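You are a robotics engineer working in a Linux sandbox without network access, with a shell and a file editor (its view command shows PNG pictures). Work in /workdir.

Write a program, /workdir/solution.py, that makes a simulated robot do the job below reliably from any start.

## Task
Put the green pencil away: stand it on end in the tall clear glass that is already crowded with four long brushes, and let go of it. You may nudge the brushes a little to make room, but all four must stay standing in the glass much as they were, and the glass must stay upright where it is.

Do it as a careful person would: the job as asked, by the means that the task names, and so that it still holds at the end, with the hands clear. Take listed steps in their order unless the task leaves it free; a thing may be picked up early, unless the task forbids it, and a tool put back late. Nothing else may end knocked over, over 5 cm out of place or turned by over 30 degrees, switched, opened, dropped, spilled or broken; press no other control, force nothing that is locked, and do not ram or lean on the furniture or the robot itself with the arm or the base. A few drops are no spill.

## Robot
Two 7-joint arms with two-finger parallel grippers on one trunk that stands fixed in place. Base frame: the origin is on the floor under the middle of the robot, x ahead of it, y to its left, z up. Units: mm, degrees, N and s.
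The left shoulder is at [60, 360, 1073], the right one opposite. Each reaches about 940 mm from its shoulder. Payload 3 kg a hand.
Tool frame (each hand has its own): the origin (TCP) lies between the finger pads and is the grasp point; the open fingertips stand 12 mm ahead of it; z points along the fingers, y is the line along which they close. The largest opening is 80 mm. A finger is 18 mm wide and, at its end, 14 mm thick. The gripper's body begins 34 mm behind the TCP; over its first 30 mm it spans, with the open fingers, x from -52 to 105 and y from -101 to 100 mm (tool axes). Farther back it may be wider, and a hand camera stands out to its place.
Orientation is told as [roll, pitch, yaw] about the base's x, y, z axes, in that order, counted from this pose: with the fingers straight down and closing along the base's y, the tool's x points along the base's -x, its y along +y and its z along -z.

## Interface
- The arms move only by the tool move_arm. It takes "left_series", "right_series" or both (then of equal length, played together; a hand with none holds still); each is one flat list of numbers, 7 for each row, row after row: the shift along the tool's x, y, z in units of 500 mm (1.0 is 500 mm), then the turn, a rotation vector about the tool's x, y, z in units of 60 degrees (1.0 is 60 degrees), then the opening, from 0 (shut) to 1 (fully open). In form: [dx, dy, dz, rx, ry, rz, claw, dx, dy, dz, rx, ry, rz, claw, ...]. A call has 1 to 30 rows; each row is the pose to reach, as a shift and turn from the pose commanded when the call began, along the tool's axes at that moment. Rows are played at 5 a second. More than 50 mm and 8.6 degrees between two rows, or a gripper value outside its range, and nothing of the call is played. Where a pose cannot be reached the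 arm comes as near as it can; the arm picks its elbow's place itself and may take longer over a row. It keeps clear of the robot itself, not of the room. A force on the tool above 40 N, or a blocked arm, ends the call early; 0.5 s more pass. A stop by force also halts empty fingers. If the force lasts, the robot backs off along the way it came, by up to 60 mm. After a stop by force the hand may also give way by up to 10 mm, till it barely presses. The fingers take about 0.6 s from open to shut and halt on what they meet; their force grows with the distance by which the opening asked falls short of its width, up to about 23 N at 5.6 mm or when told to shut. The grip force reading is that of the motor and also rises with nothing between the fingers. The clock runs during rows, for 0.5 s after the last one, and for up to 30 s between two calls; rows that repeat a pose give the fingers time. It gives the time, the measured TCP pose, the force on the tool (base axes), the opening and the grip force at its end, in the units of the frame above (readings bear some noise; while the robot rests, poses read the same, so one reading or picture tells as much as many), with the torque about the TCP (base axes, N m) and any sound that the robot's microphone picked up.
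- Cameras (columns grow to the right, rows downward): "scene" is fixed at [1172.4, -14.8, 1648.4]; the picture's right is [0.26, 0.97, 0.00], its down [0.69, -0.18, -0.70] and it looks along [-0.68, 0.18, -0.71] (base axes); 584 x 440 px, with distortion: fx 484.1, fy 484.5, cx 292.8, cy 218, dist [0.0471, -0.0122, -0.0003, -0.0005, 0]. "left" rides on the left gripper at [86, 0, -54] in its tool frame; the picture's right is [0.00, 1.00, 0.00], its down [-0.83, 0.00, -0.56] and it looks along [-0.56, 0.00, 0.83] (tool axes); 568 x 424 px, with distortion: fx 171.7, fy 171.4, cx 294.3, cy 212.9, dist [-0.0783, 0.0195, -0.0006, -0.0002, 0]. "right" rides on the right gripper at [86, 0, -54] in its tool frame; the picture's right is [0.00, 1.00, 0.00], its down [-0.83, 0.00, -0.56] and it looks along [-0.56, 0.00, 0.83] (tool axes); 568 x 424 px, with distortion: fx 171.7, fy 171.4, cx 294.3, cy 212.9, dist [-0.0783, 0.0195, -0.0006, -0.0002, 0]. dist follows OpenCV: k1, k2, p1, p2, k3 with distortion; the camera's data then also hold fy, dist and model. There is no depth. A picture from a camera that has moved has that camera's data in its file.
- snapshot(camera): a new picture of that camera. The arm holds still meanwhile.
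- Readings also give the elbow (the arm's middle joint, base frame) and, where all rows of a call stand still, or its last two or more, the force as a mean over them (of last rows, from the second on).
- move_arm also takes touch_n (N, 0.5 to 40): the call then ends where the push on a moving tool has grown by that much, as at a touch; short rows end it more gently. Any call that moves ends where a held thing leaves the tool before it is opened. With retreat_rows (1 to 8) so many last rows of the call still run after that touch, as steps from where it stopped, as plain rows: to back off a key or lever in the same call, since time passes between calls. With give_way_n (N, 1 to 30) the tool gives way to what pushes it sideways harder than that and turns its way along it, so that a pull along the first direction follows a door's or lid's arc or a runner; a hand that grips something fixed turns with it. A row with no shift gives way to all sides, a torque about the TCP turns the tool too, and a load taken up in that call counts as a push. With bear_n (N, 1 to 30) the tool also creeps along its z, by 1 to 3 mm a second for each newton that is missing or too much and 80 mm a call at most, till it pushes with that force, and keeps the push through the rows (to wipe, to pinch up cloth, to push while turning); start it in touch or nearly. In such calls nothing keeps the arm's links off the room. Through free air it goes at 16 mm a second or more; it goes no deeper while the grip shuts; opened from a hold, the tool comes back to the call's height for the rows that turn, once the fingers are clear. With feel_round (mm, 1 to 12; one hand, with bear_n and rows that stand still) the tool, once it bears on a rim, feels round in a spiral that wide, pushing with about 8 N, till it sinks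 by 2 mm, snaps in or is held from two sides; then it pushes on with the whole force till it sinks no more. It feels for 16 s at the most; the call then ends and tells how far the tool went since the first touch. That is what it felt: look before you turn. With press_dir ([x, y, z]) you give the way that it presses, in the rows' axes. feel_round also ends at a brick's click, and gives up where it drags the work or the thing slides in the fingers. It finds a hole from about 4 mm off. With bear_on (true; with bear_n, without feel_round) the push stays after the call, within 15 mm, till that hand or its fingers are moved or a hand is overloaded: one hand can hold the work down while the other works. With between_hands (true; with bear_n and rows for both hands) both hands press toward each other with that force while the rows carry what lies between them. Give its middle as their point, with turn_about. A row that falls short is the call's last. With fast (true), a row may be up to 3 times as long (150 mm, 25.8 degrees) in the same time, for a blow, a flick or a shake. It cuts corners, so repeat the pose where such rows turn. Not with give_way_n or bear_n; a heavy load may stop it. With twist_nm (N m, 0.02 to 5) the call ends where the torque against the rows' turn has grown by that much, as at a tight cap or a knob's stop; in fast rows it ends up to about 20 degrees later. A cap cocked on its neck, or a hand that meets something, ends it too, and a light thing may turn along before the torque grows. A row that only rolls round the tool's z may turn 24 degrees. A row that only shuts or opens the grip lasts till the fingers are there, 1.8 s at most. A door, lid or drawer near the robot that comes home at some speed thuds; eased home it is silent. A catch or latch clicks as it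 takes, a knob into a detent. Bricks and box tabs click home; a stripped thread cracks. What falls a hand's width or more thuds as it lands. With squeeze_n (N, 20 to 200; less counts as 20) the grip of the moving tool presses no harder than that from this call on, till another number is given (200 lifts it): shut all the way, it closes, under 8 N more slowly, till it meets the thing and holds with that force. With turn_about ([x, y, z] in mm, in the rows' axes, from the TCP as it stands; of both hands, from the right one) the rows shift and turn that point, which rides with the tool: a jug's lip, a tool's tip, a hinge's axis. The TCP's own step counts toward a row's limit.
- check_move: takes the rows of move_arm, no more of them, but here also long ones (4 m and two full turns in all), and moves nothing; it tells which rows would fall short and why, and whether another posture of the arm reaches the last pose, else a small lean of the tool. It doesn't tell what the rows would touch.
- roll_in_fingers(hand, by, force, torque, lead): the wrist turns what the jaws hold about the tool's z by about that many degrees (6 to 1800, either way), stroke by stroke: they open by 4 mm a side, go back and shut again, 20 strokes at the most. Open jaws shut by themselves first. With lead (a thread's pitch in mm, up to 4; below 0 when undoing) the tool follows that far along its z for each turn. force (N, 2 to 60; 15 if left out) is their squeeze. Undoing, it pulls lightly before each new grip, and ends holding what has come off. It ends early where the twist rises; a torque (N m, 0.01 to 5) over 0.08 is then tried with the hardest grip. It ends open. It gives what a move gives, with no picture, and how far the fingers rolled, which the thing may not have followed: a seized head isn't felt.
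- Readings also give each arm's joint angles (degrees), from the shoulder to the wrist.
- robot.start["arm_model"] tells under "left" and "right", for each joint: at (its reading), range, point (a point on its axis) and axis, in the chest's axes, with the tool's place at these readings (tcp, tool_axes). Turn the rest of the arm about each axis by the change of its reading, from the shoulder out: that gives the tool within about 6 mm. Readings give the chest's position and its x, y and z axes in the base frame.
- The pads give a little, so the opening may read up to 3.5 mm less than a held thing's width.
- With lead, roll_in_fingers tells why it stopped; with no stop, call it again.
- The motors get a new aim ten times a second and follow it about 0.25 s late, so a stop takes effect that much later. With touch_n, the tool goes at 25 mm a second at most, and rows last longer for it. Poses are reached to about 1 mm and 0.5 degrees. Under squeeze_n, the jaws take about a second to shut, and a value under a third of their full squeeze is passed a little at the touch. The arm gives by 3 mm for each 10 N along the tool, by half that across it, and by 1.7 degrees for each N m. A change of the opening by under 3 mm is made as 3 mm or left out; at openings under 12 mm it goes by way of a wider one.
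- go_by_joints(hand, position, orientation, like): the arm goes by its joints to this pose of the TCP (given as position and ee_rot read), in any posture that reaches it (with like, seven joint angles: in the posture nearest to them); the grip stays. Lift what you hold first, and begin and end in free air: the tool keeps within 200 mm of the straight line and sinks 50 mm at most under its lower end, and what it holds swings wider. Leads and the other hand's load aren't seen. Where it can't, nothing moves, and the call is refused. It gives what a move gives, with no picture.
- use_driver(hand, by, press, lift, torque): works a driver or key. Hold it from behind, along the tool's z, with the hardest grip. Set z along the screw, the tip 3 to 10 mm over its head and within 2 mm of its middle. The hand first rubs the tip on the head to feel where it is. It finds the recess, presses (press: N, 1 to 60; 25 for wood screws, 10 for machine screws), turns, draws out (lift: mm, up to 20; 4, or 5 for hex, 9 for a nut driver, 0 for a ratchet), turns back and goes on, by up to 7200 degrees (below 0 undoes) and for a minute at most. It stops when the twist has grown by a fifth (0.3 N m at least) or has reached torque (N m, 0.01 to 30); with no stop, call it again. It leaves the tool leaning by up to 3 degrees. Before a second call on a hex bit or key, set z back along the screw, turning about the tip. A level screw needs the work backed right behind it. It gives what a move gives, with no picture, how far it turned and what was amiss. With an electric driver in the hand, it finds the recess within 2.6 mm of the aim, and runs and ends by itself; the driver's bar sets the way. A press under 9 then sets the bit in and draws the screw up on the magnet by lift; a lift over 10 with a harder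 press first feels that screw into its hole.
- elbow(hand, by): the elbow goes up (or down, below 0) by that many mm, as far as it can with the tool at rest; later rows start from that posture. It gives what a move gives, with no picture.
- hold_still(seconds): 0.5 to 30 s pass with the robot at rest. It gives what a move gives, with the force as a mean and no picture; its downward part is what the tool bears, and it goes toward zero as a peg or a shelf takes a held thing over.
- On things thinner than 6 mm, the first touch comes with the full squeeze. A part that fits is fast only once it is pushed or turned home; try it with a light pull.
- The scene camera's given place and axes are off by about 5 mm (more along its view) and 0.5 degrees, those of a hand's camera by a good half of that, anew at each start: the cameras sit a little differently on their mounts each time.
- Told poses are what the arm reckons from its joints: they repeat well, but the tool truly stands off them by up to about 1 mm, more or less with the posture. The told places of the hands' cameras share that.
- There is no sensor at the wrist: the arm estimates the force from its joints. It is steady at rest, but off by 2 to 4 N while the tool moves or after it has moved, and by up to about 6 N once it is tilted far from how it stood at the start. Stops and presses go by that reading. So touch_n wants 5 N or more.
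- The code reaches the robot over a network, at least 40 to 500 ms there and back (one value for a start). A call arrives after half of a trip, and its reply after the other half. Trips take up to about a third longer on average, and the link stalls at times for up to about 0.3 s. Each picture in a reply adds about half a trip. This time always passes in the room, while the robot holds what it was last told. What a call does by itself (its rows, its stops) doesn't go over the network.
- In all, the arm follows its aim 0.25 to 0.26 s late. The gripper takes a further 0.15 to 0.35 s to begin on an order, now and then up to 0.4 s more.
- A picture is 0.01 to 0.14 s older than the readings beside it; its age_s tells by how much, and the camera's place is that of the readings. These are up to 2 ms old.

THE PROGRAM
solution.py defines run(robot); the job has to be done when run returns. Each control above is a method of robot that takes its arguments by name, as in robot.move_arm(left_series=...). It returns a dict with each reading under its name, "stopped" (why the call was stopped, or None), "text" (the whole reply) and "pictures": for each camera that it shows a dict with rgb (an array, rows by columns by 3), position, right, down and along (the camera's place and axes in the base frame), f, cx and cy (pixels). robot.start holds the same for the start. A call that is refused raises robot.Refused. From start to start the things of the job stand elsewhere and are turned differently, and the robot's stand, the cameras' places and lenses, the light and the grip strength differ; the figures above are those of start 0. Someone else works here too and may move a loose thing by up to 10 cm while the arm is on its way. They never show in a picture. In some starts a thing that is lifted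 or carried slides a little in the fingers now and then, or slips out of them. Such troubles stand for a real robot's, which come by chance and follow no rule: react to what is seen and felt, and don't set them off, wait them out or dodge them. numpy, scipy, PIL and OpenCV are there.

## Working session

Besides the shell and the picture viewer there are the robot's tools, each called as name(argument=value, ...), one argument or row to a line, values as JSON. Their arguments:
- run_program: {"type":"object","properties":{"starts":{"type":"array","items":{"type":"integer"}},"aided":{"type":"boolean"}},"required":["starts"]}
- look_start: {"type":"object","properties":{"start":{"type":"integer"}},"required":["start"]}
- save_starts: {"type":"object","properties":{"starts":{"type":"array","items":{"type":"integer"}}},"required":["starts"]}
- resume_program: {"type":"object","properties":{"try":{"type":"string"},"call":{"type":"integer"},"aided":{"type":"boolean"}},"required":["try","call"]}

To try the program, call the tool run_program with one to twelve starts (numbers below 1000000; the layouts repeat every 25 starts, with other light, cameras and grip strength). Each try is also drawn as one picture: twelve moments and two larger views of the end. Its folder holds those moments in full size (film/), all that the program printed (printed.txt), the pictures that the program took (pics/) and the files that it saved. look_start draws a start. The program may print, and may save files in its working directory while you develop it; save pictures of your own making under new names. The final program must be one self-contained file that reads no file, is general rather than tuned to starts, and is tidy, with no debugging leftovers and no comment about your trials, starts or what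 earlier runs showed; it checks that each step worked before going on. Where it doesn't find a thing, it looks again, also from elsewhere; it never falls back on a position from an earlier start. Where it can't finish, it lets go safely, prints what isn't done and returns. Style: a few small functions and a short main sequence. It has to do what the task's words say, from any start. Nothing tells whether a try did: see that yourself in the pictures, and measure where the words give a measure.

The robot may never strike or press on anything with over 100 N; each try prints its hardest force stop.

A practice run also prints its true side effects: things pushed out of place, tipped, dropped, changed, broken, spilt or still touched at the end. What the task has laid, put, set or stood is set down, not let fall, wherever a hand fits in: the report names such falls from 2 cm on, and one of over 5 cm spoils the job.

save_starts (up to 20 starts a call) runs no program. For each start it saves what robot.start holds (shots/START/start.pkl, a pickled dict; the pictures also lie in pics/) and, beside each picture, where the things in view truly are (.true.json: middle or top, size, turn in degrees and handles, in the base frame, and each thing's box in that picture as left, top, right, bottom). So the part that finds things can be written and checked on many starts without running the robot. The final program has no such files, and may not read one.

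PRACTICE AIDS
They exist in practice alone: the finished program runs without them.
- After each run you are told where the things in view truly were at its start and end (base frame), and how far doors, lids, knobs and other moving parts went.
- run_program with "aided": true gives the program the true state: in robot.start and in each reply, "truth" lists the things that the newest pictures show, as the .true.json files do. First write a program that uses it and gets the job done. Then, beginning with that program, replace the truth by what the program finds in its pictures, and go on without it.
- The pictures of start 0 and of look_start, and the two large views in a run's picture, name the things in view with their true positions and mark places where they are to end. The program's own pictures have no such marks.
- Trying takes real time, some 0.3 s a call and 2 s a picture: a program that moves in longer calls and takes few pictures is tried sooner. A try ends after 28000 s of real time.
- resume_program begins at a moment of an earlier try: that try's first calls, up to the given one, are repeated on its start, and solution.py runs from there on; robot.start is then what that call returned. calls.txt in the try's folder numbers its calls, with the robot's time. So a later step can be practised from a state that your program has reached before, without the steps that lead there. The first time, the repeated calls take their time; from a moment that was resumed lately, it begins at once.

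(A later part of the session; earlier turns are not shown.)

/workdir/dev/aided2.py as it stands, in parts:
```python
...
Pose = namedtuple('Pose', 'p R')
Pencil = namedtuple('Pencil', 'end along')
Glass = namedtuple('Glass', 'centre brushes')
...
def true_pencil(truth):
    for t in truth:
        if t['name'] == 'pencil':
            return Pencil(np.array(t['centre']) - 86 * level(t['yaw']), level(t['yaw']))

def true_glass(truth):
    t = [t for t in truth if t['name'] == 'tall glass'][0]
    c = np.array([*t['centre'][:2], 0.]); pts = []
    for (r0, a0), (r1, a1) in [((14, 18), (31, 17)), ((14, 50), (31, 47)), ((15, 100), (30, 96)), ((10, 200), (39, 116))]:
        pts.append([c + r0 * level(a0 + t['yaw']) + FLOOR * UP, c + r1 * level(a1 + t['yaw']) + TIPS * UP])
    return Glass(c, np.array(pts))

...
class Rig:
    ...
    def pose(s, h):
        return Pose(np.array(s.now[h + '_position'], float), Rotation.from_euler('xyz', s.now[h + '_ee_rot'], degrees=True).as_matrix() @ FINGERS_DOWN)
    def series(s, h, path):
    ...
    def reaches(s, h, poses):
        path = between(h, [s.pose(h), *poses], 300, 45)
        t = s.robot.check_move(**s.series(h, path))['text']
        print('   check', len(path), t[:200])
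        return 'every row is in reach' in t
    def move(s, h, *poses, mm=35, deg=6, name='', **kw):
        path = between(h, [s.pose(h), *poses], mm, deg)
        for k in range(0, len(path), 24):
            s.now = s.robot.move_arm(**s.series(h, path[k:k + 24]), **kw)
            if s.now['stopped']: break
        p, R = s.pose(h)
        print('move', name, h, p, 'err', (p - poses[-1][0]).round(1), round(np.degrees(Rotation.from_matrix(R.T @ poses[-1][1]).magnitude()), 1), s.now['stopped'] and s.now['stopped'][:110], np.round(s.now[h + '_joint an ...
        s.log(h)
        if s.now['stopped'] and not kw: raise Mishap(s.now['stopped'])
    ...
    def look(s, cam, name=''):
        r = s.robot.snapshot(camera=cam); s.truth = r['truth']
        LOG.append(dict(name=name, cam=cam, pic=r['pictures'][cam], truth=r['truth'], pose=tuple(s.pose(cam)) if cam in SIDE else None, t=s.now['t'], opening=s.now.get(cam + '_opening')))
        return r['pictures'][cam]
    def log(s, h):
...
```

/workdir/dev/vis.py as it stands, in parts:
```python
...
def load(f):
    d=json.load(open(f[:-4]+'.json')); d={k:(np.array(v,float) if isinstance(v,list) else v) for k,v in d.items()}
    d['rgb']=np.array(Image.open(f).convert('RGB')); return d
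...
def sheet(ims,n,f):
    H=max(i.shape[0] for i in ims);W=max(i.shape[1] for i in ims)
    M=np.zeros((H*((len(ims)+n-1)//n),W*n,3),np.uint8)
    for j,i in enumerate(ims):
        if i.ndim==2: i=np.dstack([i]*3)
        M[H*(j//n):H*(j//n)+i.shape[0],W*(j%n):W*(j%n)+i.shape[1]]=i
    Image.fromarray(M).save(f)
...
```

View /tmp/s.png

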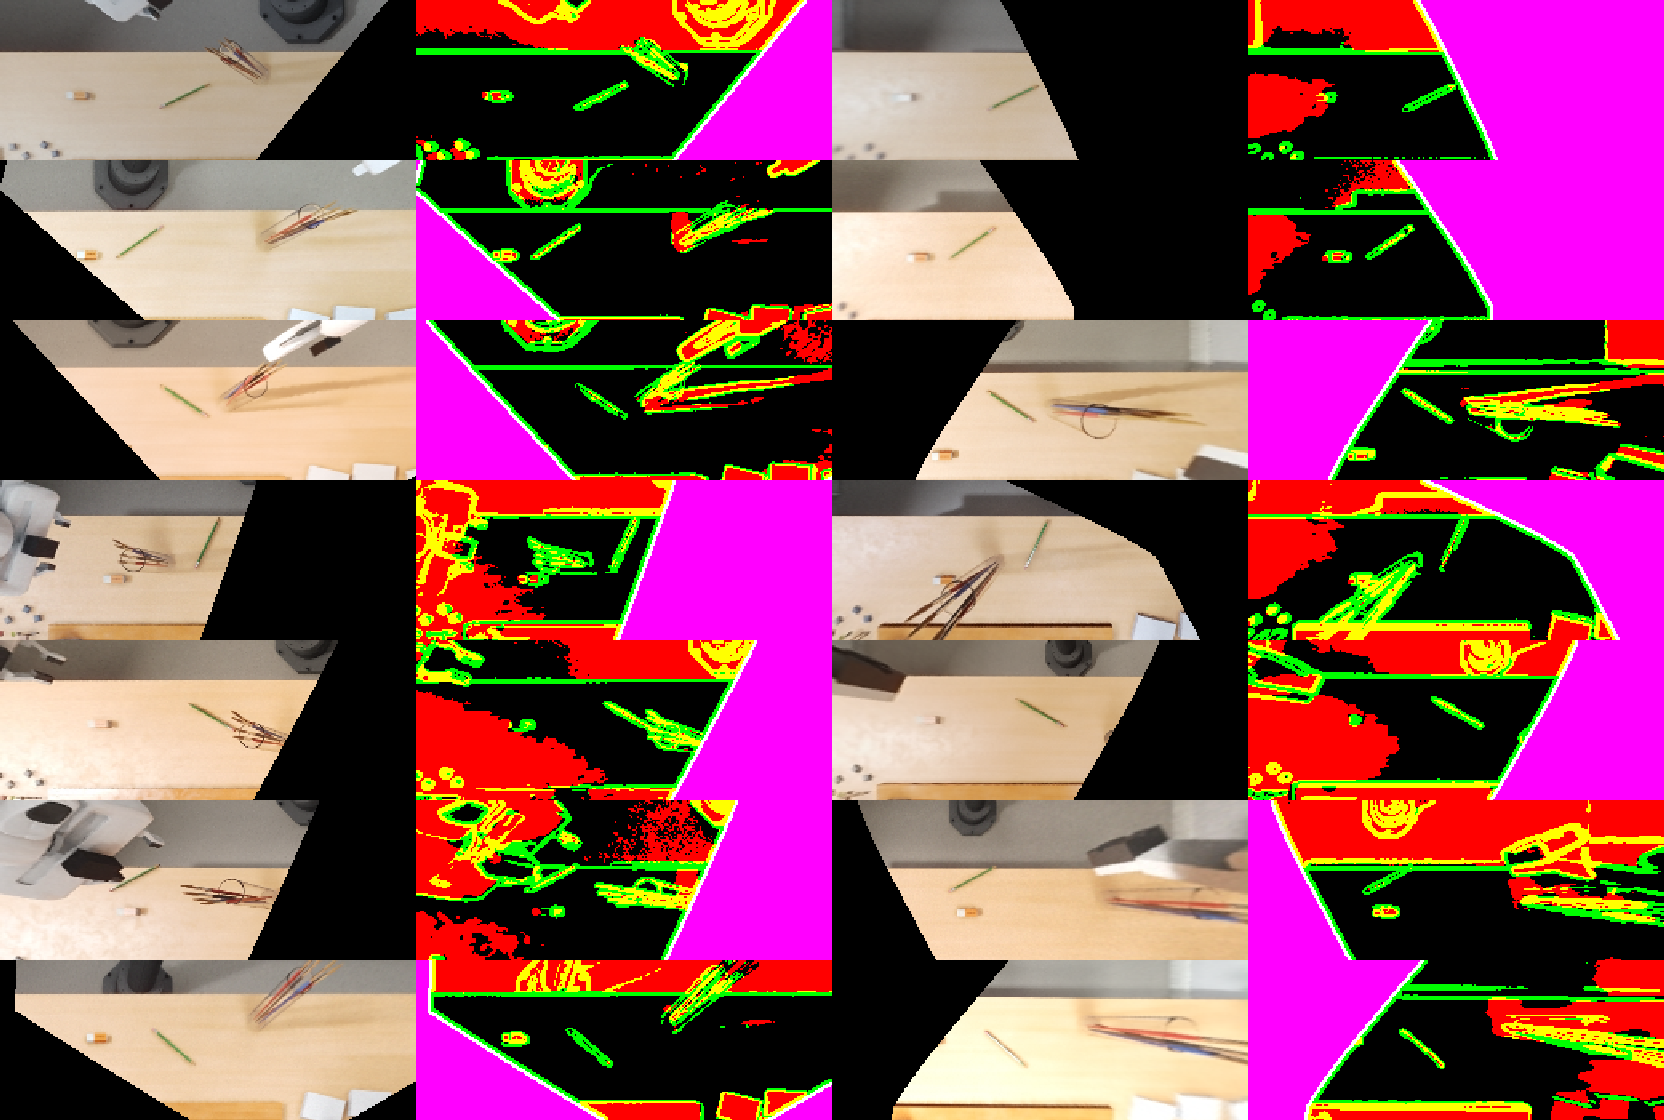

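```bash
cd /workdir && cat > dev/core.py <<'E'
"""Stand the green pencil in the glass of brushes.

The pencil is taken by its eraser end, turned upright and lowered into the
free side of the glass.  If it lies so that this grip is out of reach, it is
first laid down in a better place.  Units: mm and degrees, in the base frame.
"""
from collections import namedtuple
from itertools import islice, product

import cv2
import numpy as np
from scipy import ndimage
from scipy.spatial.transform import Rotation

UP = np.array([0., 0., 1.])
FINGERS_DOWN = np.diag([-1., 1., -1.])
SIDE = {'left': 1, 'right': -1}
AREA = (500, -650), (1000, 750)                          # the part of the bench that is searched
BENCH, FLOOR, RIM, TIPS = 800., 813.5, 950., 1040.       # heights: bench, glass floor, rim, brush tips
CLEAR, HIGH = 1130., 1220.                               # travel heights: empty or level, pencil upright
LENGTH, GREEN, HOLD = 172., (24., 158.), 14.             # along the pencil, from its eraser end
ROUNDS = 12
HAND = np.array([                                        # boxes round the shut hand, in tool axes
    [[-9, -21, -8], [9, 21, 12]], [[-10, -29, -20], [10, 29, -8]], [[-11, -33, -34], [11, 33, -20]],
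    [[-22, -102, -50], [22, 102, -34]], [[-32, -104, -100], [32, 104, -50]],
    [[-53, -20, -82], [-30, 20, -42]], [[72, -17, -82], [110, 17, -45]], [[30, -8, -100], [72, 8, -66]],
    [[-50, -100, -135], [50, 100, -100]], [[-55, -55, -270], [55, 55, -135]]], float)

Pose = namedtuple('Pose', 'p R')                         # the TCP and the tool's axes
Pencil = namedtuple('Pencil', 'end along')               # the eraser end and the way to the tip
Glass = namedtuple('Glass', 'centre brushes views')      # each brush as its foot and its tip
Placing = namedtuple('Placing', 'hand slant seat')
Plan = namedtuple('Plan', 'hand grip held route')        # held: the pencil in tool axes


class Mishap(Exception):
    """A step did not work out."""


# ---------------------------------------------------------------- geometry

def unit(vector):
    return vector / np.linalg.norm(vector)


def level(angle):
    return np.array([np.cos(np.radians(angle)), np.sin(np.radians(angle)), 0.])


def heading(vector):
    return np.degrees(np.arctan2(vector[1], vector[0]))


def wrap(angle):
    return (angle + 180) % 360 - 180


def turn(vector):
    return Rotation.from_rotvec(vector, degrees=True).as_matrix()


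def raised(pose, height):
    return Pose(pose.p + height * UP, pose.R)


def on(pencil, distance):
    """The points that lie at these distances from the pencil's eraser end."""
    return pencil.end + np.multiply.outer(distance, pencil.along)


def in_tool(pose, pencil):
    return Pencil((pencil.end - pose.p) @ pose.R, pencil.along @ pose.R)


def in_room(pose, held):
    return Pencil(pose.p + pose.R @ held.end, pose.R @ held.along)


def grip_pose(point, along, toward, slant):
    """The pose whose fingertips just pass the pencil at `point`, leaning back by `slant`."""
    c, s = np.cos(np.radians(slant)), np.sin(np.radians(slant))
    x, z = s * toward - c * along, c * toward + s * along
    return Pose(point - (12 * c + 9 * s - 4) * toward, np.c_[x, np.cross(z, x), z])


# ---------------------------------------------------------------- the arm's reach and room

def shoulder(hand):
    return np.array([60., 360. * SIDE[hand], 1073.])


def stretch(hand, pose):
    """The distance from shoulder to wrist; the arm is straight at 719."""
    x, y, z = (shoulder(hand) - pose.p) @ pose.R
    return np.hypot(z + 207, np.hypot(x, y) - 88)


def wrist_turn(hand, pose):
    """About the angle of the last joint, which runs from -209 to 119."""
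    x, y, _ = (shoulder(hand) + 450 * UP - pose.p) @ pose.R
    return wrap(SIDE[hand] * heading((x, y)) + 45) - 45


def handy(hand, pose, limit=708):
    return max(stretch(hand, pose), stretch(hand, raised(pose, 70))) < limit and -195 < wrist_turn(hand, pose) < 105


def aloft(hand, pose, height=CLEAR, limit=680):
    """The pose at a travel height, drawn in toward the shoulder as far as the reach asks."""
    pose = raised(pose, height - pose.p[2])
    while stretch(hand, pose) > limit:
        pose = Pose(pose.p + 5 * level(heading(shoulder(hand) - pose.p)), pose.R)
    return pose


def chart(hand, pose):
    """Position, swing and twist of a pose, the twist counted the way the wrist can turn."""
    z = pose.R[:, 2]
    swing = np.cross(-UP, z) / np.sinc(np.arccos(np.clip(-z[2], -1, 1)) / np.pi) * 180 / np.pi
    near = heading(pose.p - shoulder(hand)) + SIDE[hand] * wrist_turn(hand, pose)
    return np.r_[pose.p, swing[:2], near + wrap(heading(-(turn(-swing) @ pose.R)[:, 0]) - near)]


def between(hand, poses, step, angle):
    """The poses after the first, filled in so that no step is longer than given."""
    path = []
    for a, b in zip(poses, poses[1:]):
        a, b = chart(hand, a), chart(hand, b)
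        count = int(max(np.linalg.norm((b - a)[:3]) / step, np.linalg.norm((b - a)[3:]) / angle)) + 1
        path += [Pose(c[:3], turn([*c[3:5], 0]) @ turn(c[5] * UP) @ FINGERS_DOWN) for c in np.linspace(a, b, count + 1)[1:]]
    return path


def line_gap(line, points):
    return np.linalg.norm(points - on(line, np.clip((points - line.end) @ line.along, 0, LENGTH)), axis=1).min()


def hand_gap(pose, points):
    local = ((points - pose.p) @ pose.R)[:, None]
    return np.linalg.norm(local - np.clip(local, HAND[:, 0], HAND[:, 1]), axis=2).min()


def forearm_gap(hand, pose, points):
    z = pose.R[:, 2]
    back = unit(shoulder(hand) + 250 * UP - pose.p + 207 * z)
    wrist = pose.p - 207 * z + 88 * unit(back - z * (back @ z))
    hub = wrist + 72 * SIDE[hand] * unit(np.cross(back, z))
    return min(line_gap(Pencil(start, back), points) for start in (wrist, hub)) - 64


def brush_points(glass, start, count):
    return np.concatenate([np.linspace(foot + start * (tip - foot), tip, count) for foot, tip in glass.brushes])


def path_gap(hand, poses, glass, held=None):
    """How near the arm, and the pencil if it is held, come to the glass and its brushes."""
    wall = [glass.centre + 30 * level(a) + z * UP for a in range(0, 360, 30) for z in np.linspace(BENCH, RIM, 8)]
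    points = np.r_[wall, brush_points(glass, .65, 6)]
    return min(min(hand_gap(pose, points), forearm_gap(hand, pose, points),
                   line_gap(in_room(pose, held), points) - 4 if held else np.inf)
               for pose in poses[:1] + between(hand, poses, 20, 8))


# ---------------------------------------------------------------- seeing

def project(picture, points):
    """The rows and columns at which the points are seen."""
    local = (points - picture['position']) @ np.array([picture[axis] for axis in ('right', 'down', 'along')]).T
    x, y = np.moveaxis(local[..., :2] / np.maximum(local[..., 2:], 1), -1, 0)
    k1, k2, p1, p2, k3 = picture['dist']
    r = np.minimum(x * x + y * y, 5)
    gain = 1 + r * (k1 + r * (k2 + r * k3)) + 2 * (p1 * y + p2 * x)
    return np.array([picture['fy'] * (y * gain + p1 * r) + picture['cy'], picture['f'] * (x * gain + p2 * r) + picture['cx']])


def sample(picture, image, points):
    """The image's values at the points; 0 outside the picture."""
    return ndimage.map_coordinates(image, project(picture, points), order=1)


def tone(picture, red, green, blue):
    """A mix of the logarithms of the colours, so that contrasts do not depend on the light."""
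    return np.log(picture['rgb'] + 8.) @ (red, green, blue)


def greenness(picture):
    return tone(picture, -.7, 1, -.3)


def plane(low, high, height, step):
    x, y = np.mgrid[low[0]:high[0]:step, low[1]:high[1]:step]
    return np.dstack([x, y, np.full(x.shape, height)])


def see_rim(pictures, low, high, step):
    """The foot of the likeliest thin dark ring at the rim's height, and the share of it that shows."""
    grid, score = plane(low, high, RIM, step), 0
    for picture, angle in product(pictures, range(0, 360, 10)):
        if angle == 0:
            light = sample(picture, tone(picture, 0, 1, 0), grid)
        inner, ring, outer = (np.roll(light, -np.round(r * level(angle)[:2] / step).astype(int), (0, 1)) for r in (25, 31, 37))
        score += np.clip((np.minimum(inner, outer) - ring) / .15, 0, 1) * (ring > 1) / (36 * len(pictures))
    score = ndimage.gaussian_filter(score, 1 / step)
    return grid.reshape(-1, 3)[score.argmax()] * (1, 1, 0), score.max()


def see_sticks(views, images, centre, top, count, rests=(23.5,)):
    """The best lines from the floor of the glass up to `top` that stand out in all images, with their scores."""
    feet = [foot for foot in plane((-24, -24), (25, 25), FLOOR, 4).reshape(-1, 3) if np.hypot(*foot[:2]) < 25]
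    rests = [r * level(angle) + RIM * UP for r in rests for angle in range(0, 360, 4)]
    lines = centre + np.array([(foot, foot + (rest - foot) * (top - FLOOR) / (RIM - FLOOR)) for foot in feet for rest in rests])
    points = lines[:, :1] + np.linspace(.25, .95, 24)[:, None] * np.diff(lines, axis=1)
    seen = np.array([sample(view, np.clip(image, 0, 1), points) for view, image in zip(views, images)])
    score = (seen.min(0) + seen.mean(0)).mean(1) / 2
    found = []
    for _ in range(count):
        best = score.argmax()
        found.append((lines[best], score[best]))
        score[np.linalg.norm(points - points[best], axis=2)[:, 8:].min(1) < 6] = 0
    return found


def see_glass(views, guess):
    """The glass and its brushes from views all round it; the camera's mounting error cancels between them."""
    rims, scores = zip(*(see_rim([view], guess - 70, guess + 70, .5) for view in views))
    centre = np.mean(rims, axis=0)
    if min(scores) < .25 or np.linalg.norm(rims - centre, axis=1).max() > 12:
        return None
    views = [dict(view, position=view['position'] + centre - rim) for view, rim in zip(views, rims)]
    dark = [ndimage.black_tophat(ndimage.gaussian_filter(tone(view, 0, 1, 0), .5), 15) / .6 for view in views]
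    brushes = [line for line, score in see_sticks(views, dark, centre, TIPS, 4) if score > .35]
    return Glass(centre, np.array(brushes), views) if len(brushes) > 1 else None


def pencil_stands_in(glass):
    green = [ndimage.white_tophat(ndimage.gaussian_filter(greenness(view), .7), 15) / .2 for view in glass.views]
    return see_sticks(glass.views, green, glass.centre, FLOOR + 145, 1, (10, 17, 23.5))[0][1] > .45


def green_streak(picture):
    """The likeliest pencil-sized green streak on the bench: its score, its middle and its heading."""
    grid = plane(*AREA, BENCH + 4, 2)
    ridge = np.clip(ndimage.white_tophat(sample(picture, greenness(picture), grid), 9) / .2, 0, 1)
    around, found = plane((-70, -70), (71, 71), 0, 2), []
    for angle in range(0, 180, 3):
        short, off = np.abs(around @ level(angle)) < 66, np.abs(around @ level(angle + 90))
        line, flanks = short & (off < 2.5), short & (off > 8) & (off < 13)
        score = cv2.filter2D(ridge.astype(np.float32), -1, line / line.sum() - flanks / flanks.sum())
        found.append((score.max(), grid.reshape(-1, 3)[score.argmax()], angle))
    return max(found, key=lambda streak: streak[0])


def see_pencil(picture):
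    """The pencil lying on the bench, or None unless the picture shows all of it."""
    score, middle, angle = green_streak(picture)
    if score < .6:
        return None
    s, w = np.mgrid[-100:100, -8:9]
    green = sample(picture, greenness(picture), middle + s[..., None] * level(angle) + w[..., None] * level(angle + 90))
    green = np.maximum(green - np.median(green[:, [0, -1]]), 1e-3)
    profile = ndimage.gaussian_filter1d(green[:, 5:-5].mean(1), 1.5)
    body = np.flatnonzero(profile > np.median(profile[40:160]) / 2)
    body = max(np.split(body, np.flatnonzero(np.diff(body) > 30) + 1), key=len)
    axis = np.polyfit(s[body].ravel(), w[body].ravel(), 1, w=green[body].ravel())
    first, last = (middle + e * level(angle) + np.polyval(axis, e) * level(angle + 90) for e in s[body[[0, -1]], 0])
    ways = [Pencil((first + last) / 2 - np.mean(GREEN) * along, along) for along in (unit(last - first), unit(first - last))]
    pink = [sample(picture, tone(picture, .3, -1, .7), on(way, np.arange(3, 20))).mean() for way in ways]
    whole = abs(np.linalg.norm(last - first) - np.ptp(GREEN)) < 8 and np.ptp(pink) > .04
    return ways[np.argmax(pink)] if whole else None


def see_sag(picture, pose, held):
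    """The angle by which the pencil has pivoted in the fingers, or None if it is not seen there."""
    across = unit(np.cross(pose.R @ held.along, picture['position'] - pose.p))
    angles = np.arange(-16, 16.1, .25)
    lines = np.array([on(in_room(Pose(pose.p, pose.R @ turn([0, a, 0])), held), np.arange(45, 155, 2)) for a in angles])
    green = sample(picture, greenness(picture), lines[:, None] + np.arange(-32, 32.1, .5)[:, None, None] * across)
    ridge = ndimage.gaussian_filter1d(green[:, 18:-18] - np.maximum(green[:, :-36], green[:, 36:]), 3, axis=1)
    score = np.clip(ridge, 0, .3).mean(2)
    best = np.unravel_index(score.argmax(), score.shape)
    return angles[best[0]] if np.mean(ridge[best] > .05) > .75 else None


def bench_room(pictures, pencil, glass):
    """A function that tells how far points of the bench are from its edge and from things on it."""
    grid = plane(*AREA, BENCH, 5)

    def cells(points):
        return ((points - grid[0, 0])[:, :2] / 5).T

    beside = np.cross(UP, pencil.along)
    seeds = np.r_[on(pencil, np.arange(0, LENGTH, 10)) + np.copysign(25, beside[0]) * beside,
                  [glass.centre + 60 * level(angle) for angle in range(-60, 61, 10)]]
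    votes = 2 * (ndimage.distance_transform_edt(np.linalg.norm(grid[..., None, :] - on(pencil, np.arange(0, LENGTH, 5)), axis=3).min(2) > 6) < 3)
    for picture in pictures:
        light = sample(picture, ndimage.gaussian_filter(tone(picture, 0, 1, 0), .7), grid)
        patches = ndimage.label((ndimage.gaussian_gradient_magnitude(light, .7) < .04) & (light > 1))[0]
        hits = np.bincount(ndimage.map_coordinates(patches, cells(seeds), order=0), minlength=2)[1:]
        votes += np.isin(patches, np.flatnonzero(hits > 3) + 1)
    room = 5 * ndimage.distance_transform_edt(np.pad(votes > 1, 1))[1:-1, 1:-1]
    return lambda points: ndimage.map_coordinates(room, cells(points), order=1).min()


# ---------------------------------------------------------------- planning

def placings(glass):
    """The best poses for holding the pencil in the glass, leaning away from the brushes."""
    brushes = brush_points(glass, 0, 24)
    swept = np.concatenate([brush_points(glass, .65, 9)] + [glass.brushes[:, 1] - drop * UP for drop in range(10, 120, 10)])
    found = []
    for side, (foot, rest) in product(range(0, 360, 15), ((9, 16), (4, 19), (0, 22))):
        along = unit((foot - rest) * level(side) + (FLOOR - RIM) * UP)
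        pencil = Pencil(glass.centre + foot * level(side) + FLOOR * UP - LENGTH * along, along)
        room = line_gap(pencil, brushes) - 7
        for way, slant in product(range(0, 360, 6) if room > 0 else (), (0, 10, 20)):
            seat = grip_pose(on(pencil, HOLD), along, unit(level(way) - along * (level(way) @ along)), slant)
            gap = hand_gap(seat, swept) - 4
            for hand in SIDE:
                far = max(stretch(hand, seat), stretch(hand, raised(seat, 160)))
                bend = abs(wrap(way - heading(seat.p - shoulder(hand))))
                if far < 712 and bend > 25 and gap > -3:
                    cost = max(0, far - 670) / 6 + max(0, 55 - bend) / 5 + rest / 8 - min(gap, 14) - min(room, 10)
                    found.append((cost, (hand, slant, way // 18), Placing(hand, slant, seat)))
    best = {}
    for cost, kind, placing in sorted(found, key=lambda entry: entry[0]):
        best.setdefault(kind, (cost, placing))
    return [placing for cost, placing in best.values() if cost < min(entry[0] for entry in best.values()) + 3]


def approach(hand, grip):
    return [aloft(hand, grip), raised(grip, 70), grip]


def showings(hand, top, held, scene):
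    """Poses near `top` in which the scene camera sees the upright pencil from the side, nearest first."""
    tries = product((0, -60, 60), range(-300, 301, 60), range(-120, 121, 10))
    for x, y, yaw in sorted(tries, key=lambda t: np.hypot(*t[:2]) / 3 + abs(t[2])):
        pose = Pose(top.p + (x, y, 0), turn(yaw * UP) @ top.R)
        way, pixels = heading(pose.R[:, 2]), project(scene, on(in_room(pose, held), np.array([30, LENGTH]))).T
        if (35 < abs(wrap(way - heading(scene['position'] - pose.p))) < 92 and stretch(hand, pose) < 700
                and abs(wrap(way - heading(pose.p - shoulder(hand)))) > 25
                and np.all(pixels > 25) and np.all(pixels + 25 < scene['rgb'].shape[:2])):
            yield pose


def direct_plans(pencil, glass, options, scene, blocked):
    """Ways to take the pencil by its eraser end and stand it in the glass."""
    for hand, slant, seat in options:
        grip = grip_pose(on(pencil, HOLD), pencil.along, -UP, slant)
        if handy(hand, grip) and is_open(grip, blocked) and path_gap(hand, approach(hand, grip), glass) > 20:
            held, top = in_tool(grip, pencil), aloft(hand, seat, HIGH, 710)
            for show in islice(showings(hand, top, held, scene), 0, 8, 4):
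                route = [raised(grip, 70), aloft(hand, grip), aloft(hand, grip, CLEAR + 40), show, top, raised(seat, 165)]
                if path_gap(hand, route, glass, held) > -3:
                    yield Plan(hand, grip, held, route + [seat])


def is_open(grip, blocked):
    return all(np.linalg.norm(grip.p - point) > 20 for point in blocked)


def relay_grips(pencil, glass, taker, blocked):
    """Grips anywhere along the pencil, surest first; a skewed one turns the pencil as it shuts."""
    found = []
    for hand, way, off, slant, skew in product(SIDE, (1, -1), (0, 30, 60), (0, 12, 22), (0, 25, -25, 50, -50)):
        point, swing = on(pencil, LENGTH / 2 - way * off), turn(skew * UP)
        grip = grip_pose(point, way * swing @ pencil.along, -UP, slant)
        if handy(hand, grip, 712) and is_open(grip, blocked) and (gap := path_gap(hand, approach(hand, grip), glass)) > 5:
            cost = off / 6 + slant / 4 + 2 * abs(skew) + max(0, stretch(hand, grip) - 690) + 2 * max(0, 35 - gap) + 10 * (hand != taker)
            held = in_tool(grip, Pencil(point + swing @ (pencil.end - point), swing @ pencil.along))
            found.append((cost, Plan(hand, grip, held, [])))
    return [plan for _, plan in sorted(found, key=lambda entry: entry[0])]


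def good_lies(glass, placing, room):
    """Places on bare bench from which the placing is easy, each with its cost."""
    hand, slant, seat = placing
    for x, y, angle in product(range(625, 876, 25), range(-450, 551, 50), range(0, 360, 15)):
        lie = Pencil(np.array([x, y, BENCH + 4]) - LENGTH / 2 * level(angle), level(angle))
        space = room(on(lie, np.arange(-20, LENGTH + 5, 12)))
        if space > 30 and line_gap(lie, glass.centre[None] + BENCH * UP) > 110:
            grip = grip_pose(on(lie, HOLD), lie.along, -UP, slant)
            if handy(hand, grip, 690) and -170 < wrist_turn(hand, grip) < 80:
                change = chart(hand, grip) - chart(hand, seat)
                yield (np.hypot(*change[:2]) + abs(change[5])) / 15 - min(space, 80) / 2, lie


def relay_plans(pencil, glass, placing, room, blocked):
    """Ways to lay the pencil down in a better place, each with the place."""
    lies = list(good_lies(glass, placing, room))
    for hand, grip, held, _ in relay_grips(pencil, glass, placing.hand, blocked)[:8]:
        lays = []
        for cost, lie in lies:
            axes = turn((heading(lie.along) - heading(grip.R @ held.along)) * UP) @ grip.R
            lay = Pose(lie.end - axes @ held.end, axes)
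            if handy(hand, lay, 700):
                change = chart(hand, lay) - chart(hand, grip)
                lays.append((cost + (np.hypot(*change[:2]) + abs(change[5])) / 20, lay, lie))
        for high, (_, lay, lie) in product((False, True), sorted(lays, key=lambda entry: entry[0])[:24:2]):
            route = [raised(grip, 30), *([*approach(hand, grip)[1::-1], *approach(hand, lay)[:2]] if high else []), raised(lay, 30)]
            if path_gap(hand, route[high:], glass, held) > 15 and path_gap(hand, approach(hand, lay), glass) > 25:
                yield Plan(hand, grip, held, route + [lay]), lie


# ---------------------------------------------------------------- moving

class Rig:
    """The robot and its last readings, moved by poses in the base frame."""

    def __init__(self, robot):
        self.robot, self.now, self.claw = robot, robot.start, dict.fromkeys(SIDE, 1.)
        self.taken = None                                # the plan by which the pencil is held

    def pose(self, hand):
        axes = Rotation.from_euler('xyz', self.now[hand + '_ee_rot'], degrees=True).as_matrix() @ FINGERS_DOWN
        return Pose(np.array(self.now[hand + '_position'], float), axes)

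    def series(self, hand, path):
        p0, R0 = self.pose(hand)
        rows = [(*(p - p0) @ R0 / 500, *Rotation.from_matrix(R0.T @ R).as_rotvec(degrees=True) / 60, self.claw[hand]) for p, R in path]
        return {hand + '_series': np.ravel(rows).tolist()}

    def reaches(self, plan):
        path = between(plan.hand, [self.pose(plan.hand), *approach(plan.hand, plan.grip), *plan.route], 300, 40)
        try:
            return 'every row is in reach' in self.robot.check_move(**self.series(plan.hand, path))['text']
        except self.robot.Refused:
            return False

    def move(self, hand, *poses, step=40, **touch):
        """Go through the poses; with touch_n, end early at a touch and tell whether there was one."""
        path = between(hand, [self.pose(hand), *poses], step, 7)
        for first in range(0, len(path), 24):
            self.now = self.robot.move_arm(**self.series(hand, path[first:first + 24]), **touch)
            if self.taken and not self.holds():
                raise Mishap('the pencil has slipped out of the fingers')
            if self.now['stopped']:
                if touch and 'force on the tool changed' in self.now['stopped']:
                    return True
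                raise Mishap(self.now['stopped'])
        miss = chart(hand, self.pose(hand)) - chart(hand, poses[-1])
        if np.linalg.norm(miss[:3]) > 8 or np.linalg.norm(wrap(miss[3:])) > 5:
            raise Mishap('the arm fell short of its pose')
        return False

    def grip(self, hand, opening):
        self.claw[hand], self.taken = opening / 80, None
        self.now = self.robot.move_arm(**self.series(hand, [self.pose(hand)] * 5))

    def holds(self):
        return self.now[self.taken.hand + '_opening'] > 3 and 'left the tool' not in (self.now['stopped'] or '')

    def look(self, camera):
        return self.robot.snapshot(camera=camera)['pictures'][camera]


def park(rig, hand):
    """Rise straight up and wait beside the bench, with the elbow in its usual place."""
    home, pose = Pose(np.array([500., 420 * SIDE[hand], 1170]), turn(-35 * SIDE[hand] * UP) @ FINGERS_DOWN), rig.pose(hand)
    if np.linalg.norm(pose.p - home.p) > 10:
        height = max(pose.p[2], CLEAR if pose.R[2, 2] < -.8 else HIGH)
        rig.move(hand, raised(pose, min(height - pose.p[2], 70 if pose.R[2, 2] < -.8 else 160)), aloft(hand, pose, height, 710))
        rig.claw[hand] = 1.
        rig.move(hand, home)


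def views_around(rig, point):
    """Three pictures from above the point, a third of a turn apart, by the nearer hand."""
    hand, other = sorted(SIDE, key=lambda side: np.linalg.norm(point - shoulder(side)))
    park(rig, other)
    views = []
    for wrist in (90, -30, -150)[::1 if wrist_turn(hand, rig.pose(hand)) > -60 else -1]:
        yaw = heading(point - shoulder(hand)) + SIDE[hand] * wrist
        rig.move(hand, aloft(hand, Pose(point, turn(yaw * UP) @ FINGERS_DOWN)))
        views.append(rig.look(hand))
    return views


def lookouts(rig, scene):
    """Pictures to search in: the scene camera's, then those from places all along the bench."""
    yield [scene]
    for y in (0, 280, -280, 520, -520):
        yield views_around(rig, np.array([720., y, 0]))


def find_glass(rig, scene):
    for pictures in lookouts(rig, scene):
        guess, score = see_rim(pictures, *AREA, 2)
        if score > .28 and (glass := see_glass(views_around(rig, guess), guess)):
            return glass


def find_pencil(rig, scene):
    """The pencil, measured from right above it, and the pictures taken there."""
    for pictures in lookouts(rig, scene):
        score, guess, _ = max(map(green_streak, pictures), key=lambda streak: streak[0])
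        if score > .5:
            views = views_around(rig, guess)
            seen = [pencil for pencil in map(see_pencil, views + pictures) if pencil]
            for one in seen:
                same = [other for other in seen if np.linalg.norm(other.end - one.end) < 25 and other.along @ one.along > .99]
                if len(same) > 1:
                    end, along = np.mean(same[:max(len(same) - len(pictures), 2)], axis=0)
                    return Pencil(end, unit(along)), views
    return None, []


def choose_plan(rig, pencil, glass, pictures, blocked):
    """A plan that the arm confirms, and whether it ends in the glass."""
    options = placings(glass)

    def direct(lying):
        return next(filter(rig.reaches, islice(direct_plans(lying, glass, options, pictures[0], blocked), 12)), None)

    if plan := direct(pencil):
        return plan, True
    room = bench_room(pictures, pencil, glass)
    for placing in options[:6]:
        for plan, lie in islice(relay_plans(pencil, glass, placing, room, blocked), 8):
            if rig.reaches(plan) and direct(lie):
                return plan, False
    return None, False


def lower(rig, hand, pose):
    """Go down gently till the fingertips meet the bench."""
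    rig.move(hand, raised(pose, 18), step=20)
    rig.move(hand, raised(pose, -3), step=3, touch_n=5)


def pick_up(rig, plan, blocked):
    rig.claw[plan.hand] = 28 / 80
    rig.move(plan.hand, *approach(plan.hand, plan.grip)[:2])
    lower(rig, plan.hand, plan.grip)
    rig.grip(plan.hand, 0)
    if not 4 < rig.now[plan.hand + '_opening'] < 10:
        blocked.append(plan.grip.p)
        rig.grip(plan.hand, 28)
        raise Mishap('the fingers did not shut on the pencil')
    rig.taken = plan
    rig.move(plan.hand, plan.route[0], step=15)


def lay_down(rig, hand, route):
    rig.move(hand, *route[:-1])
    lower(rig, hand, route[-1])
    rig.grip(hand, 24)


def stand_in_glass(rig, plan, scene, glass):
    """Turn the pencil upright, see how it hangs, lower it to the floor of the glass and let go."""
    hand = plan.hand
    rig.move(hand, *plan.route[1:-3])
    picture = rig.look('scene')
    sag = see_sag(picture, rig.pose(hand), plan.held)
    if sag is None:
        raise Mishap('the pencil does not hang in the fingers as it should')
    (before, _), (after, sure) = (see_rim([p], glass.centre - 150, glass.centre + 150, 1) for p in (scene, picture))
    if sure > .4 and np.linalg.norm(after - before) > 5:
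        raise Mishap('the glass has moved')
    top, hover, seat = (Pose(p, R @ turn([0, -sag * (abs(sag) > 1), 0])) for p, R in plan.route[-3:])
    rig.move(hand, top, hover, step=25)
    if rig.move(hand, raised(seat, 14), step=10, touch_n=8):
        raise Mishap('something is in the way in the glass')
    rig.move(hand, raised(seat, -9), step=3, touch_n=5)
    rig.grip(hand, 15)
    rig.move(hand, raised(seat, 40), step=8)
    rig.move(hand, hover, top)


def clear_hands(rig):
    """Put the pencil back where it lay if it is still held, and park both hands."""
    if rig.taken and rig.holds():
        hand, grip = rig.taken.hand, rig.taken.grip
        lay_down(rig, hand, [aloft(hand, rig.pose(hand), HIGH, 710), aloft(hand, grip, CLEAR + 40), *approach(hand, grip)])
    rig.taken = None
    for hand in SIDE:
        park(rig, hand)


# ---------------------------------------------------------------- the job

def verdict(first, glass):
    """What is to be said about a glass with the pencil in it."""
    shifts = np.linalg.norm(first.brushes[:, None, 1] - glass.brushes[:, 1], axis=2).min(1)
    if np.linalg.norm(glass.centre - first.centre) > 15:
        return 'The pencil stands in the glass, but the glass is not where it was.'
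    if len(glass.brushes) < 4 or shifts.max() > 25:
        return 'The pencil stands in the glass, but not all four brushes are seen as they were.'
    return 'Done: the pencil stands in the glass, and the brushes are as they were.'


def put_pencil_away(rig):
    """Look, then act, round after round, till the pencil is seen in the glass; tell how it ended."""
    first, blocked = None, []
    for _ in range(ROUNDS):
        try:
            clear_hands(rig)
            scene = rig.look('scene')
            if not (glass := find_glass(rig, scene)):
                return 'Not done: the glass of brushes was not found.'
            first = first or glass
            if pencil_stands_in(glass):
                return verdict(first, glass)
            pencil, views = find_pencil(rig, scene)
            if not pencil:
                return 'Not done: the pencil was found neither on the bench nor in the glass.'
            clear_hands(rig)
            plan, direct = choose_plan(rig, pencil, glass, [scene, *views, *glass.views], blocked)
            if not plan:
                return 'Not done: no safe way was found to take the pencil to the glass.'
            pick_up(rig, plan, blocked)
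            if direct:
                stand_in_glass(rig, plan, scene, glass)
            else:
                lay_down(rig, plan.hand, plan.route[1:])
        except (Mishap, rig.robot.Refused) as why:
            print('Trying again:', why)
    return 'Not done: the pencil has not been seen standing in the glass.'


def run(robot):
    rig = Rig(robot)
    print(put_pencil_away(rig))
    try:
        clear_hands(rig)
    except (Mishap, robot.Refused) as why:
        print('The hands could not be cleared:', why)
E
cat > dev/harness.py <<'E'


# ======== development logging ========
import pickle as _pk, traceback as _tb, time as _time
_run, _LOG = run, []
_F = open('trace.txt', 'w')
def _say(*a, loud=False):
    print(*a, file=_F, flush=True)
    if loud: print(*a)
def _thing(truth, name): return [t for t in truth or [] if t['name'] == name]
class _Proxy:
    def __init__(s, r): s.r, s.start, s.Refused, s.truth, s.checks, s.seen = r, r.start, r.Refused, r.start.get('truth'), 0, None
    def __getattr__(s, n): return getattr(s.r, n)
    def check_move(s, **k):
        o = s.r.check_move(**k); s.checks += 1
        _say('  check', len(list(k.values())[0]) // 7, o['text'][:230]); return o
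    def snapshot(s, camera):
        o = s.r.snapshot(camera=camera); s.truth = o.get('truth'); rig = _RIG[0]
        _LOG.append(dict(name='/'.join(f.name for f in _tb.extract_stack()[-5:-2]), cam=camera, pic=o['pictures'][camera], truth=s.truth, t=rig.now['t'],
                         poses={h: tuple(rig.pose(h)) for h in SIDE}, held=rig.taken and (rig.taken.hand, tuple(rig.taken.held))))
        return o
_RIG = []
_move, _grip = Rig.move, Rig.grip
def _state(rig, h):
    out = ''
    things = rig.now.get('truth')
    st = [x['centre'][:2] for x in _thing(things, 'tall glass') + _thing(things, 'art brush')]
    if len(st) == 5:
        if rig.robot.seen is not None and np.abs(np.array(st) - rig.robot.seen).max() > 1.5: _say('GLASS CHANGED', (np.array(st) - rig.robot.seen).tolist(), loud=True)
        rig.robot.seen = np.array(st)
    for t in _thing(things, 'pencil'):
        if rig.taken:
            pose = rig.pose(h); c = (np.array(t['centre']) - pose.p) @ pose.R; e = on(rig.taken.held, 86)
            out = f' inhand {(c - e).round(1)} sag {np.degrees(np.arctan2(c[2], -c[0]) - np.arctan2(e[2], -e[0])):.1f}'
    return out
def _m(rig, h, *poses, **k):
    _RIG[:] = [rig]
    try: return _move(rig, h, *poses, **k)
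    finally:
        n = rig.now
        _say(_tb.extract_stack()[-2].name, h, rig.pose(h).p, 'err', (rig.pose(h).p - poses[-1].p).round(1), np.round(n[h + '_joint angles']).astype(int), 'F', n[h + '_contact_force'], 'open', n[h + '_opening'], 't', n['t'], _state(rig, h), (n['stopped'] or '')[:200])
def _g(rig, h, o):
    _grip(rig, h, o); _say('grip', o, rig.now[h + '_opening'], 'F', rig.now[h + '_contact_force'], rig.pose(h).p)
Rig.move, Rig.grip = _m, _g
def _wrap(name, tell):
    f = globals()[name]
    def g(*a, **k):
        t = _time.process_time(); o = f(*a, **k); _say(name, tell(o, *a), f'[{_time.process_time() - t:.1f}s]', loud=True); return o
    globals()[name] = g
def _tg(o, rig, scene):
    t = _thing(rig.robot.truth, 'tall glass')
    return o and f'{o.centre[:2]} n{len(o.brushes)} ' + (f"err {o.centre[:2] - t[0]['centre'][:2]}" if t else '')
def _tp(o, rig, scene):
    t, p = _thing(rig.robot.truth, 'pencil'), o[0]
    if p and t:
        a = level(t[0]['yaw']); d = on(p, 86) - t[0]['centre']
        return f"{on(p, 86)[:2]} {heading(p.along):.0f} err {d @ a:.1f} {d @ np.cross(UP, a):.1f} {wrap(heading(p.along) - t[0]['yaw']):.1f}"
    return p and f'{on(p, 86)[:2]} {heading(p.along):.0f}'
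def _tc(o, rig, *a):
    p, d = o; n, rig.robot.checks = rig.robot.checks, 0
    return p and f"{'DIRECT' if d else 'RELAY'} {p.hand} slant {np.degrees(np.arcsin(abs(p.held.along[2]))):.0f} n{len(p.route)} to {p.route[-1].p[:2].round()} way {heading(p.route[-1].R[:, 2]):.0f} checks {n}"
_wrap('find_glass', _tg); _wrap('find_pencil', _tp); _wrap('choose_plan', _tc)
_wrap('see_sag', lambda o, *a: f'{o}' + _state(_RIG[0], _RIG[0].taken.hand))
def run(robot):
    np.set_printoptions(suppress=True, precision=1, linewidth=200)
    try: _run(_Proxy(robot))
    finally: _pk.dump(_LOG, open('log.pkl', 'wb'))
E
cat > /tmp/a.py <<'E'
import sys,time; sys.path.insert(0,'dev')
import pickle
from core import *
import aided2
np.set_printoptions(suppress=True,precision=1,linewidth=200)
L={i:pickle.load(open(f'runs/005_start{i}/log.pkl','rb')) for i in range(12)}
class R:
    n=0
    def reaches(s,p): s.n+=1; return True
for i in L:
    tg=aided2.true_glass(L[i][2]['truth']); scene=L[i][2]['pic']
    t=time.time()
    g=see_glass([e['pic'] for e in L[i] if e['name']=='survey'],tg.centre)
    g2=see_glass([e['pic'] for e in L[i] if e['name']=='final'],tg.centre)
    t1=time.time()
    sc=[see_sticks(x.views,[ndimage.white_tophat(ndimage.gaussian_filter(greenness(view), .7), 15) / .2 for view in x.views],x.centre,FLOOR+145,1,(10,17,23.5))[0][1] for x in (g,g2)]
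    p=see_pencil(scene); t2=time.time()
    plan,d=choose_plan(R(),p,g,[scene,*g.views,[e['pic'] for e in L[i] if e['name']=='aloft'][0]],[])
    print(i,np.round(sc,2)*100,verdict(g,g2)[:50],d,plan and (plan.hand,len(plan.route),plan.route[-1].p),round(t1-t,1),round(t2-t1,1),round(time.time()-t2,1))
E
python /tmp/a.py
```

```text
0 [31. 39.] Done: the pencil stands in the glass, and the brus True ('left', 7, array([634.6, 486.4, 971. ])) 0.4 1.0 0.5
1 [40. 39.] Done: the pencil stands in the glass, and the brus False ('left', 7, array([775. , 450. , 814.5])) 0.4 1.0 0.7
2 [45. 34.] Done: the pencil stands in the glass, and the brus False ('right', 3, array([625. ,  50. , 813.6])) 0.3 1.0 1.0
3 [79. 80.] Done: the pencil stands in the glass, and the brus True ('left', 7, array([738.5, 222. , 971.4])) 0.3 1.0 0.5
4 [25. 22.] Done: the pencil stands in the glass, and the brus False None 0.3 1.0 3.0
5 [38. 39.] Done: the pencil stands in the glass, and the brus False ('right', 7, array([ 725. , -400. ,  813.6])) 0.3 1.0 1.1
6 [82. 77.] Done: the pencil stands in the glass, and the brus False ('right', 3, array([725., -50., 812.])) 0.3 1.0 1.0Traceback (most recent call last):
  File "/tmp/a.py", line 16, in <module>
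    sc=[see_sticks(x.views,[ndimage.white_tophat(ndimage.gaussian_filter(greenness(view), .7), 15) / .2 for view in x.views],x.centre,FLOOR+145,1,(10,17,23.5))[0][1] for x in (g,g2)]
                   ^^^^^^^
AttributeError: 'NoneType' object has no attribute 'views'
```

```bash
cd /workdir && cat > /tmp/a.py <<'E'
import sys,time; sys.path.insert(0,'dev')
import pickle
from core import *
import aided2, vis
np.set_printoptions(suppress=True,precision=1,linewidth=200)
L={i:pickle.load(open(f'runs/005_start{i}/log.pkl','rb')) for i in range(12)}
ims=[]
for i in L:
    tg=aided2.true_glass(L[i][2]['truth']); scene=L[i][2]['pic']
    out=[]
    for n in ('survey','final'):
        vs=[e['pic'] for e in L[i] if e['name']==n]
        r=[see_rim([v],tg.centre-70,tg.centre+70,.5) for v in vs]
        g=see_glass(vs,tg.centre)
        if g is None: print(i,n,[((a-tg.centre)[:2],round(b,2)) for a,b in r]); continue
        for mix in ((-.7,1,-.3),(-.5,1,-.5)):
            gr=[ndimage.gaussian_filter(tone(v,*mix),.7) for v in g.views]
            ref=[np.median(sample(v,x,plane(g.centre-(0,100,0),g.centre+100,BENCH,5))) for v,x in zip(g.views,gr)]
            out.append(see_sticks(g.views,[(x-r-.03)/.12 for x,r in zip(gr,ref)],g.centre,FLOOR+145,1,(10,17,23.5))[0][1])
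    print(i,np.round(np.array(out)*100))
    p=aided2.true_pencil([e for e in L[i] if e['name']=='aloft'][0]['truth'])
    pics=[scene,*[e['pic'] for e in L[i] if e['name']=='survey'],[e['pic'] for e in L[i] if e['name']=='aloft'][0]]
    room=bench_room(pics,Pencil(*p),Glass(tg.centre,None,None))
    grid=plane(*AREA,BENCH,5)
    rgb=np.dstack([sample(scene,scene['rgb'][...,c],grid) for c in range(3)])
    R=room.__closure__[1].cell_contents
    rgb[(R>0)&(R<=6)]=(255,0,0); rgb[(R>30)&(R<=36)]=(0,0,255)
    ims.append(cv2.resize(rgb,None,fx=2,fy=2,interpolation=0))
vis.sheet(ims,3,'/tmp/s.png')
E
python /tmp/a.py
```

```text
0 [ 0.  0. 20. 26.]
1 [ 0.  0.  6. 23.]
2 [ 0.  2. 12. 16.]
3 [ 0.  1.  4. 43.]
4 [ 1.  3.  4. 17.]
5 [ 0.  1.  8. 25.]
6 [ 0.  1. 28. 38.]
7 survey [(array([ 38., -48.]), np.float64(0.54)), (array([-3. , -0.5]), np.float64(0.56)), (array([ 0. , -1.5]), np.float64(0.58))]
7 final [(array([ 37.5, -48. ]), np.float64(0.57)), (array([-2.5, -0.5]), np.float64(0.51)), (array([-0.5, -1.5]), np.float64(0.59))]
7 []
8 [ 0.  6. 26. 58.]
9 [ 4.  4.  4. 14.]
10 [ 0.  2. 10. 32.]
11 [ 0.  0. 25. 30.]
```

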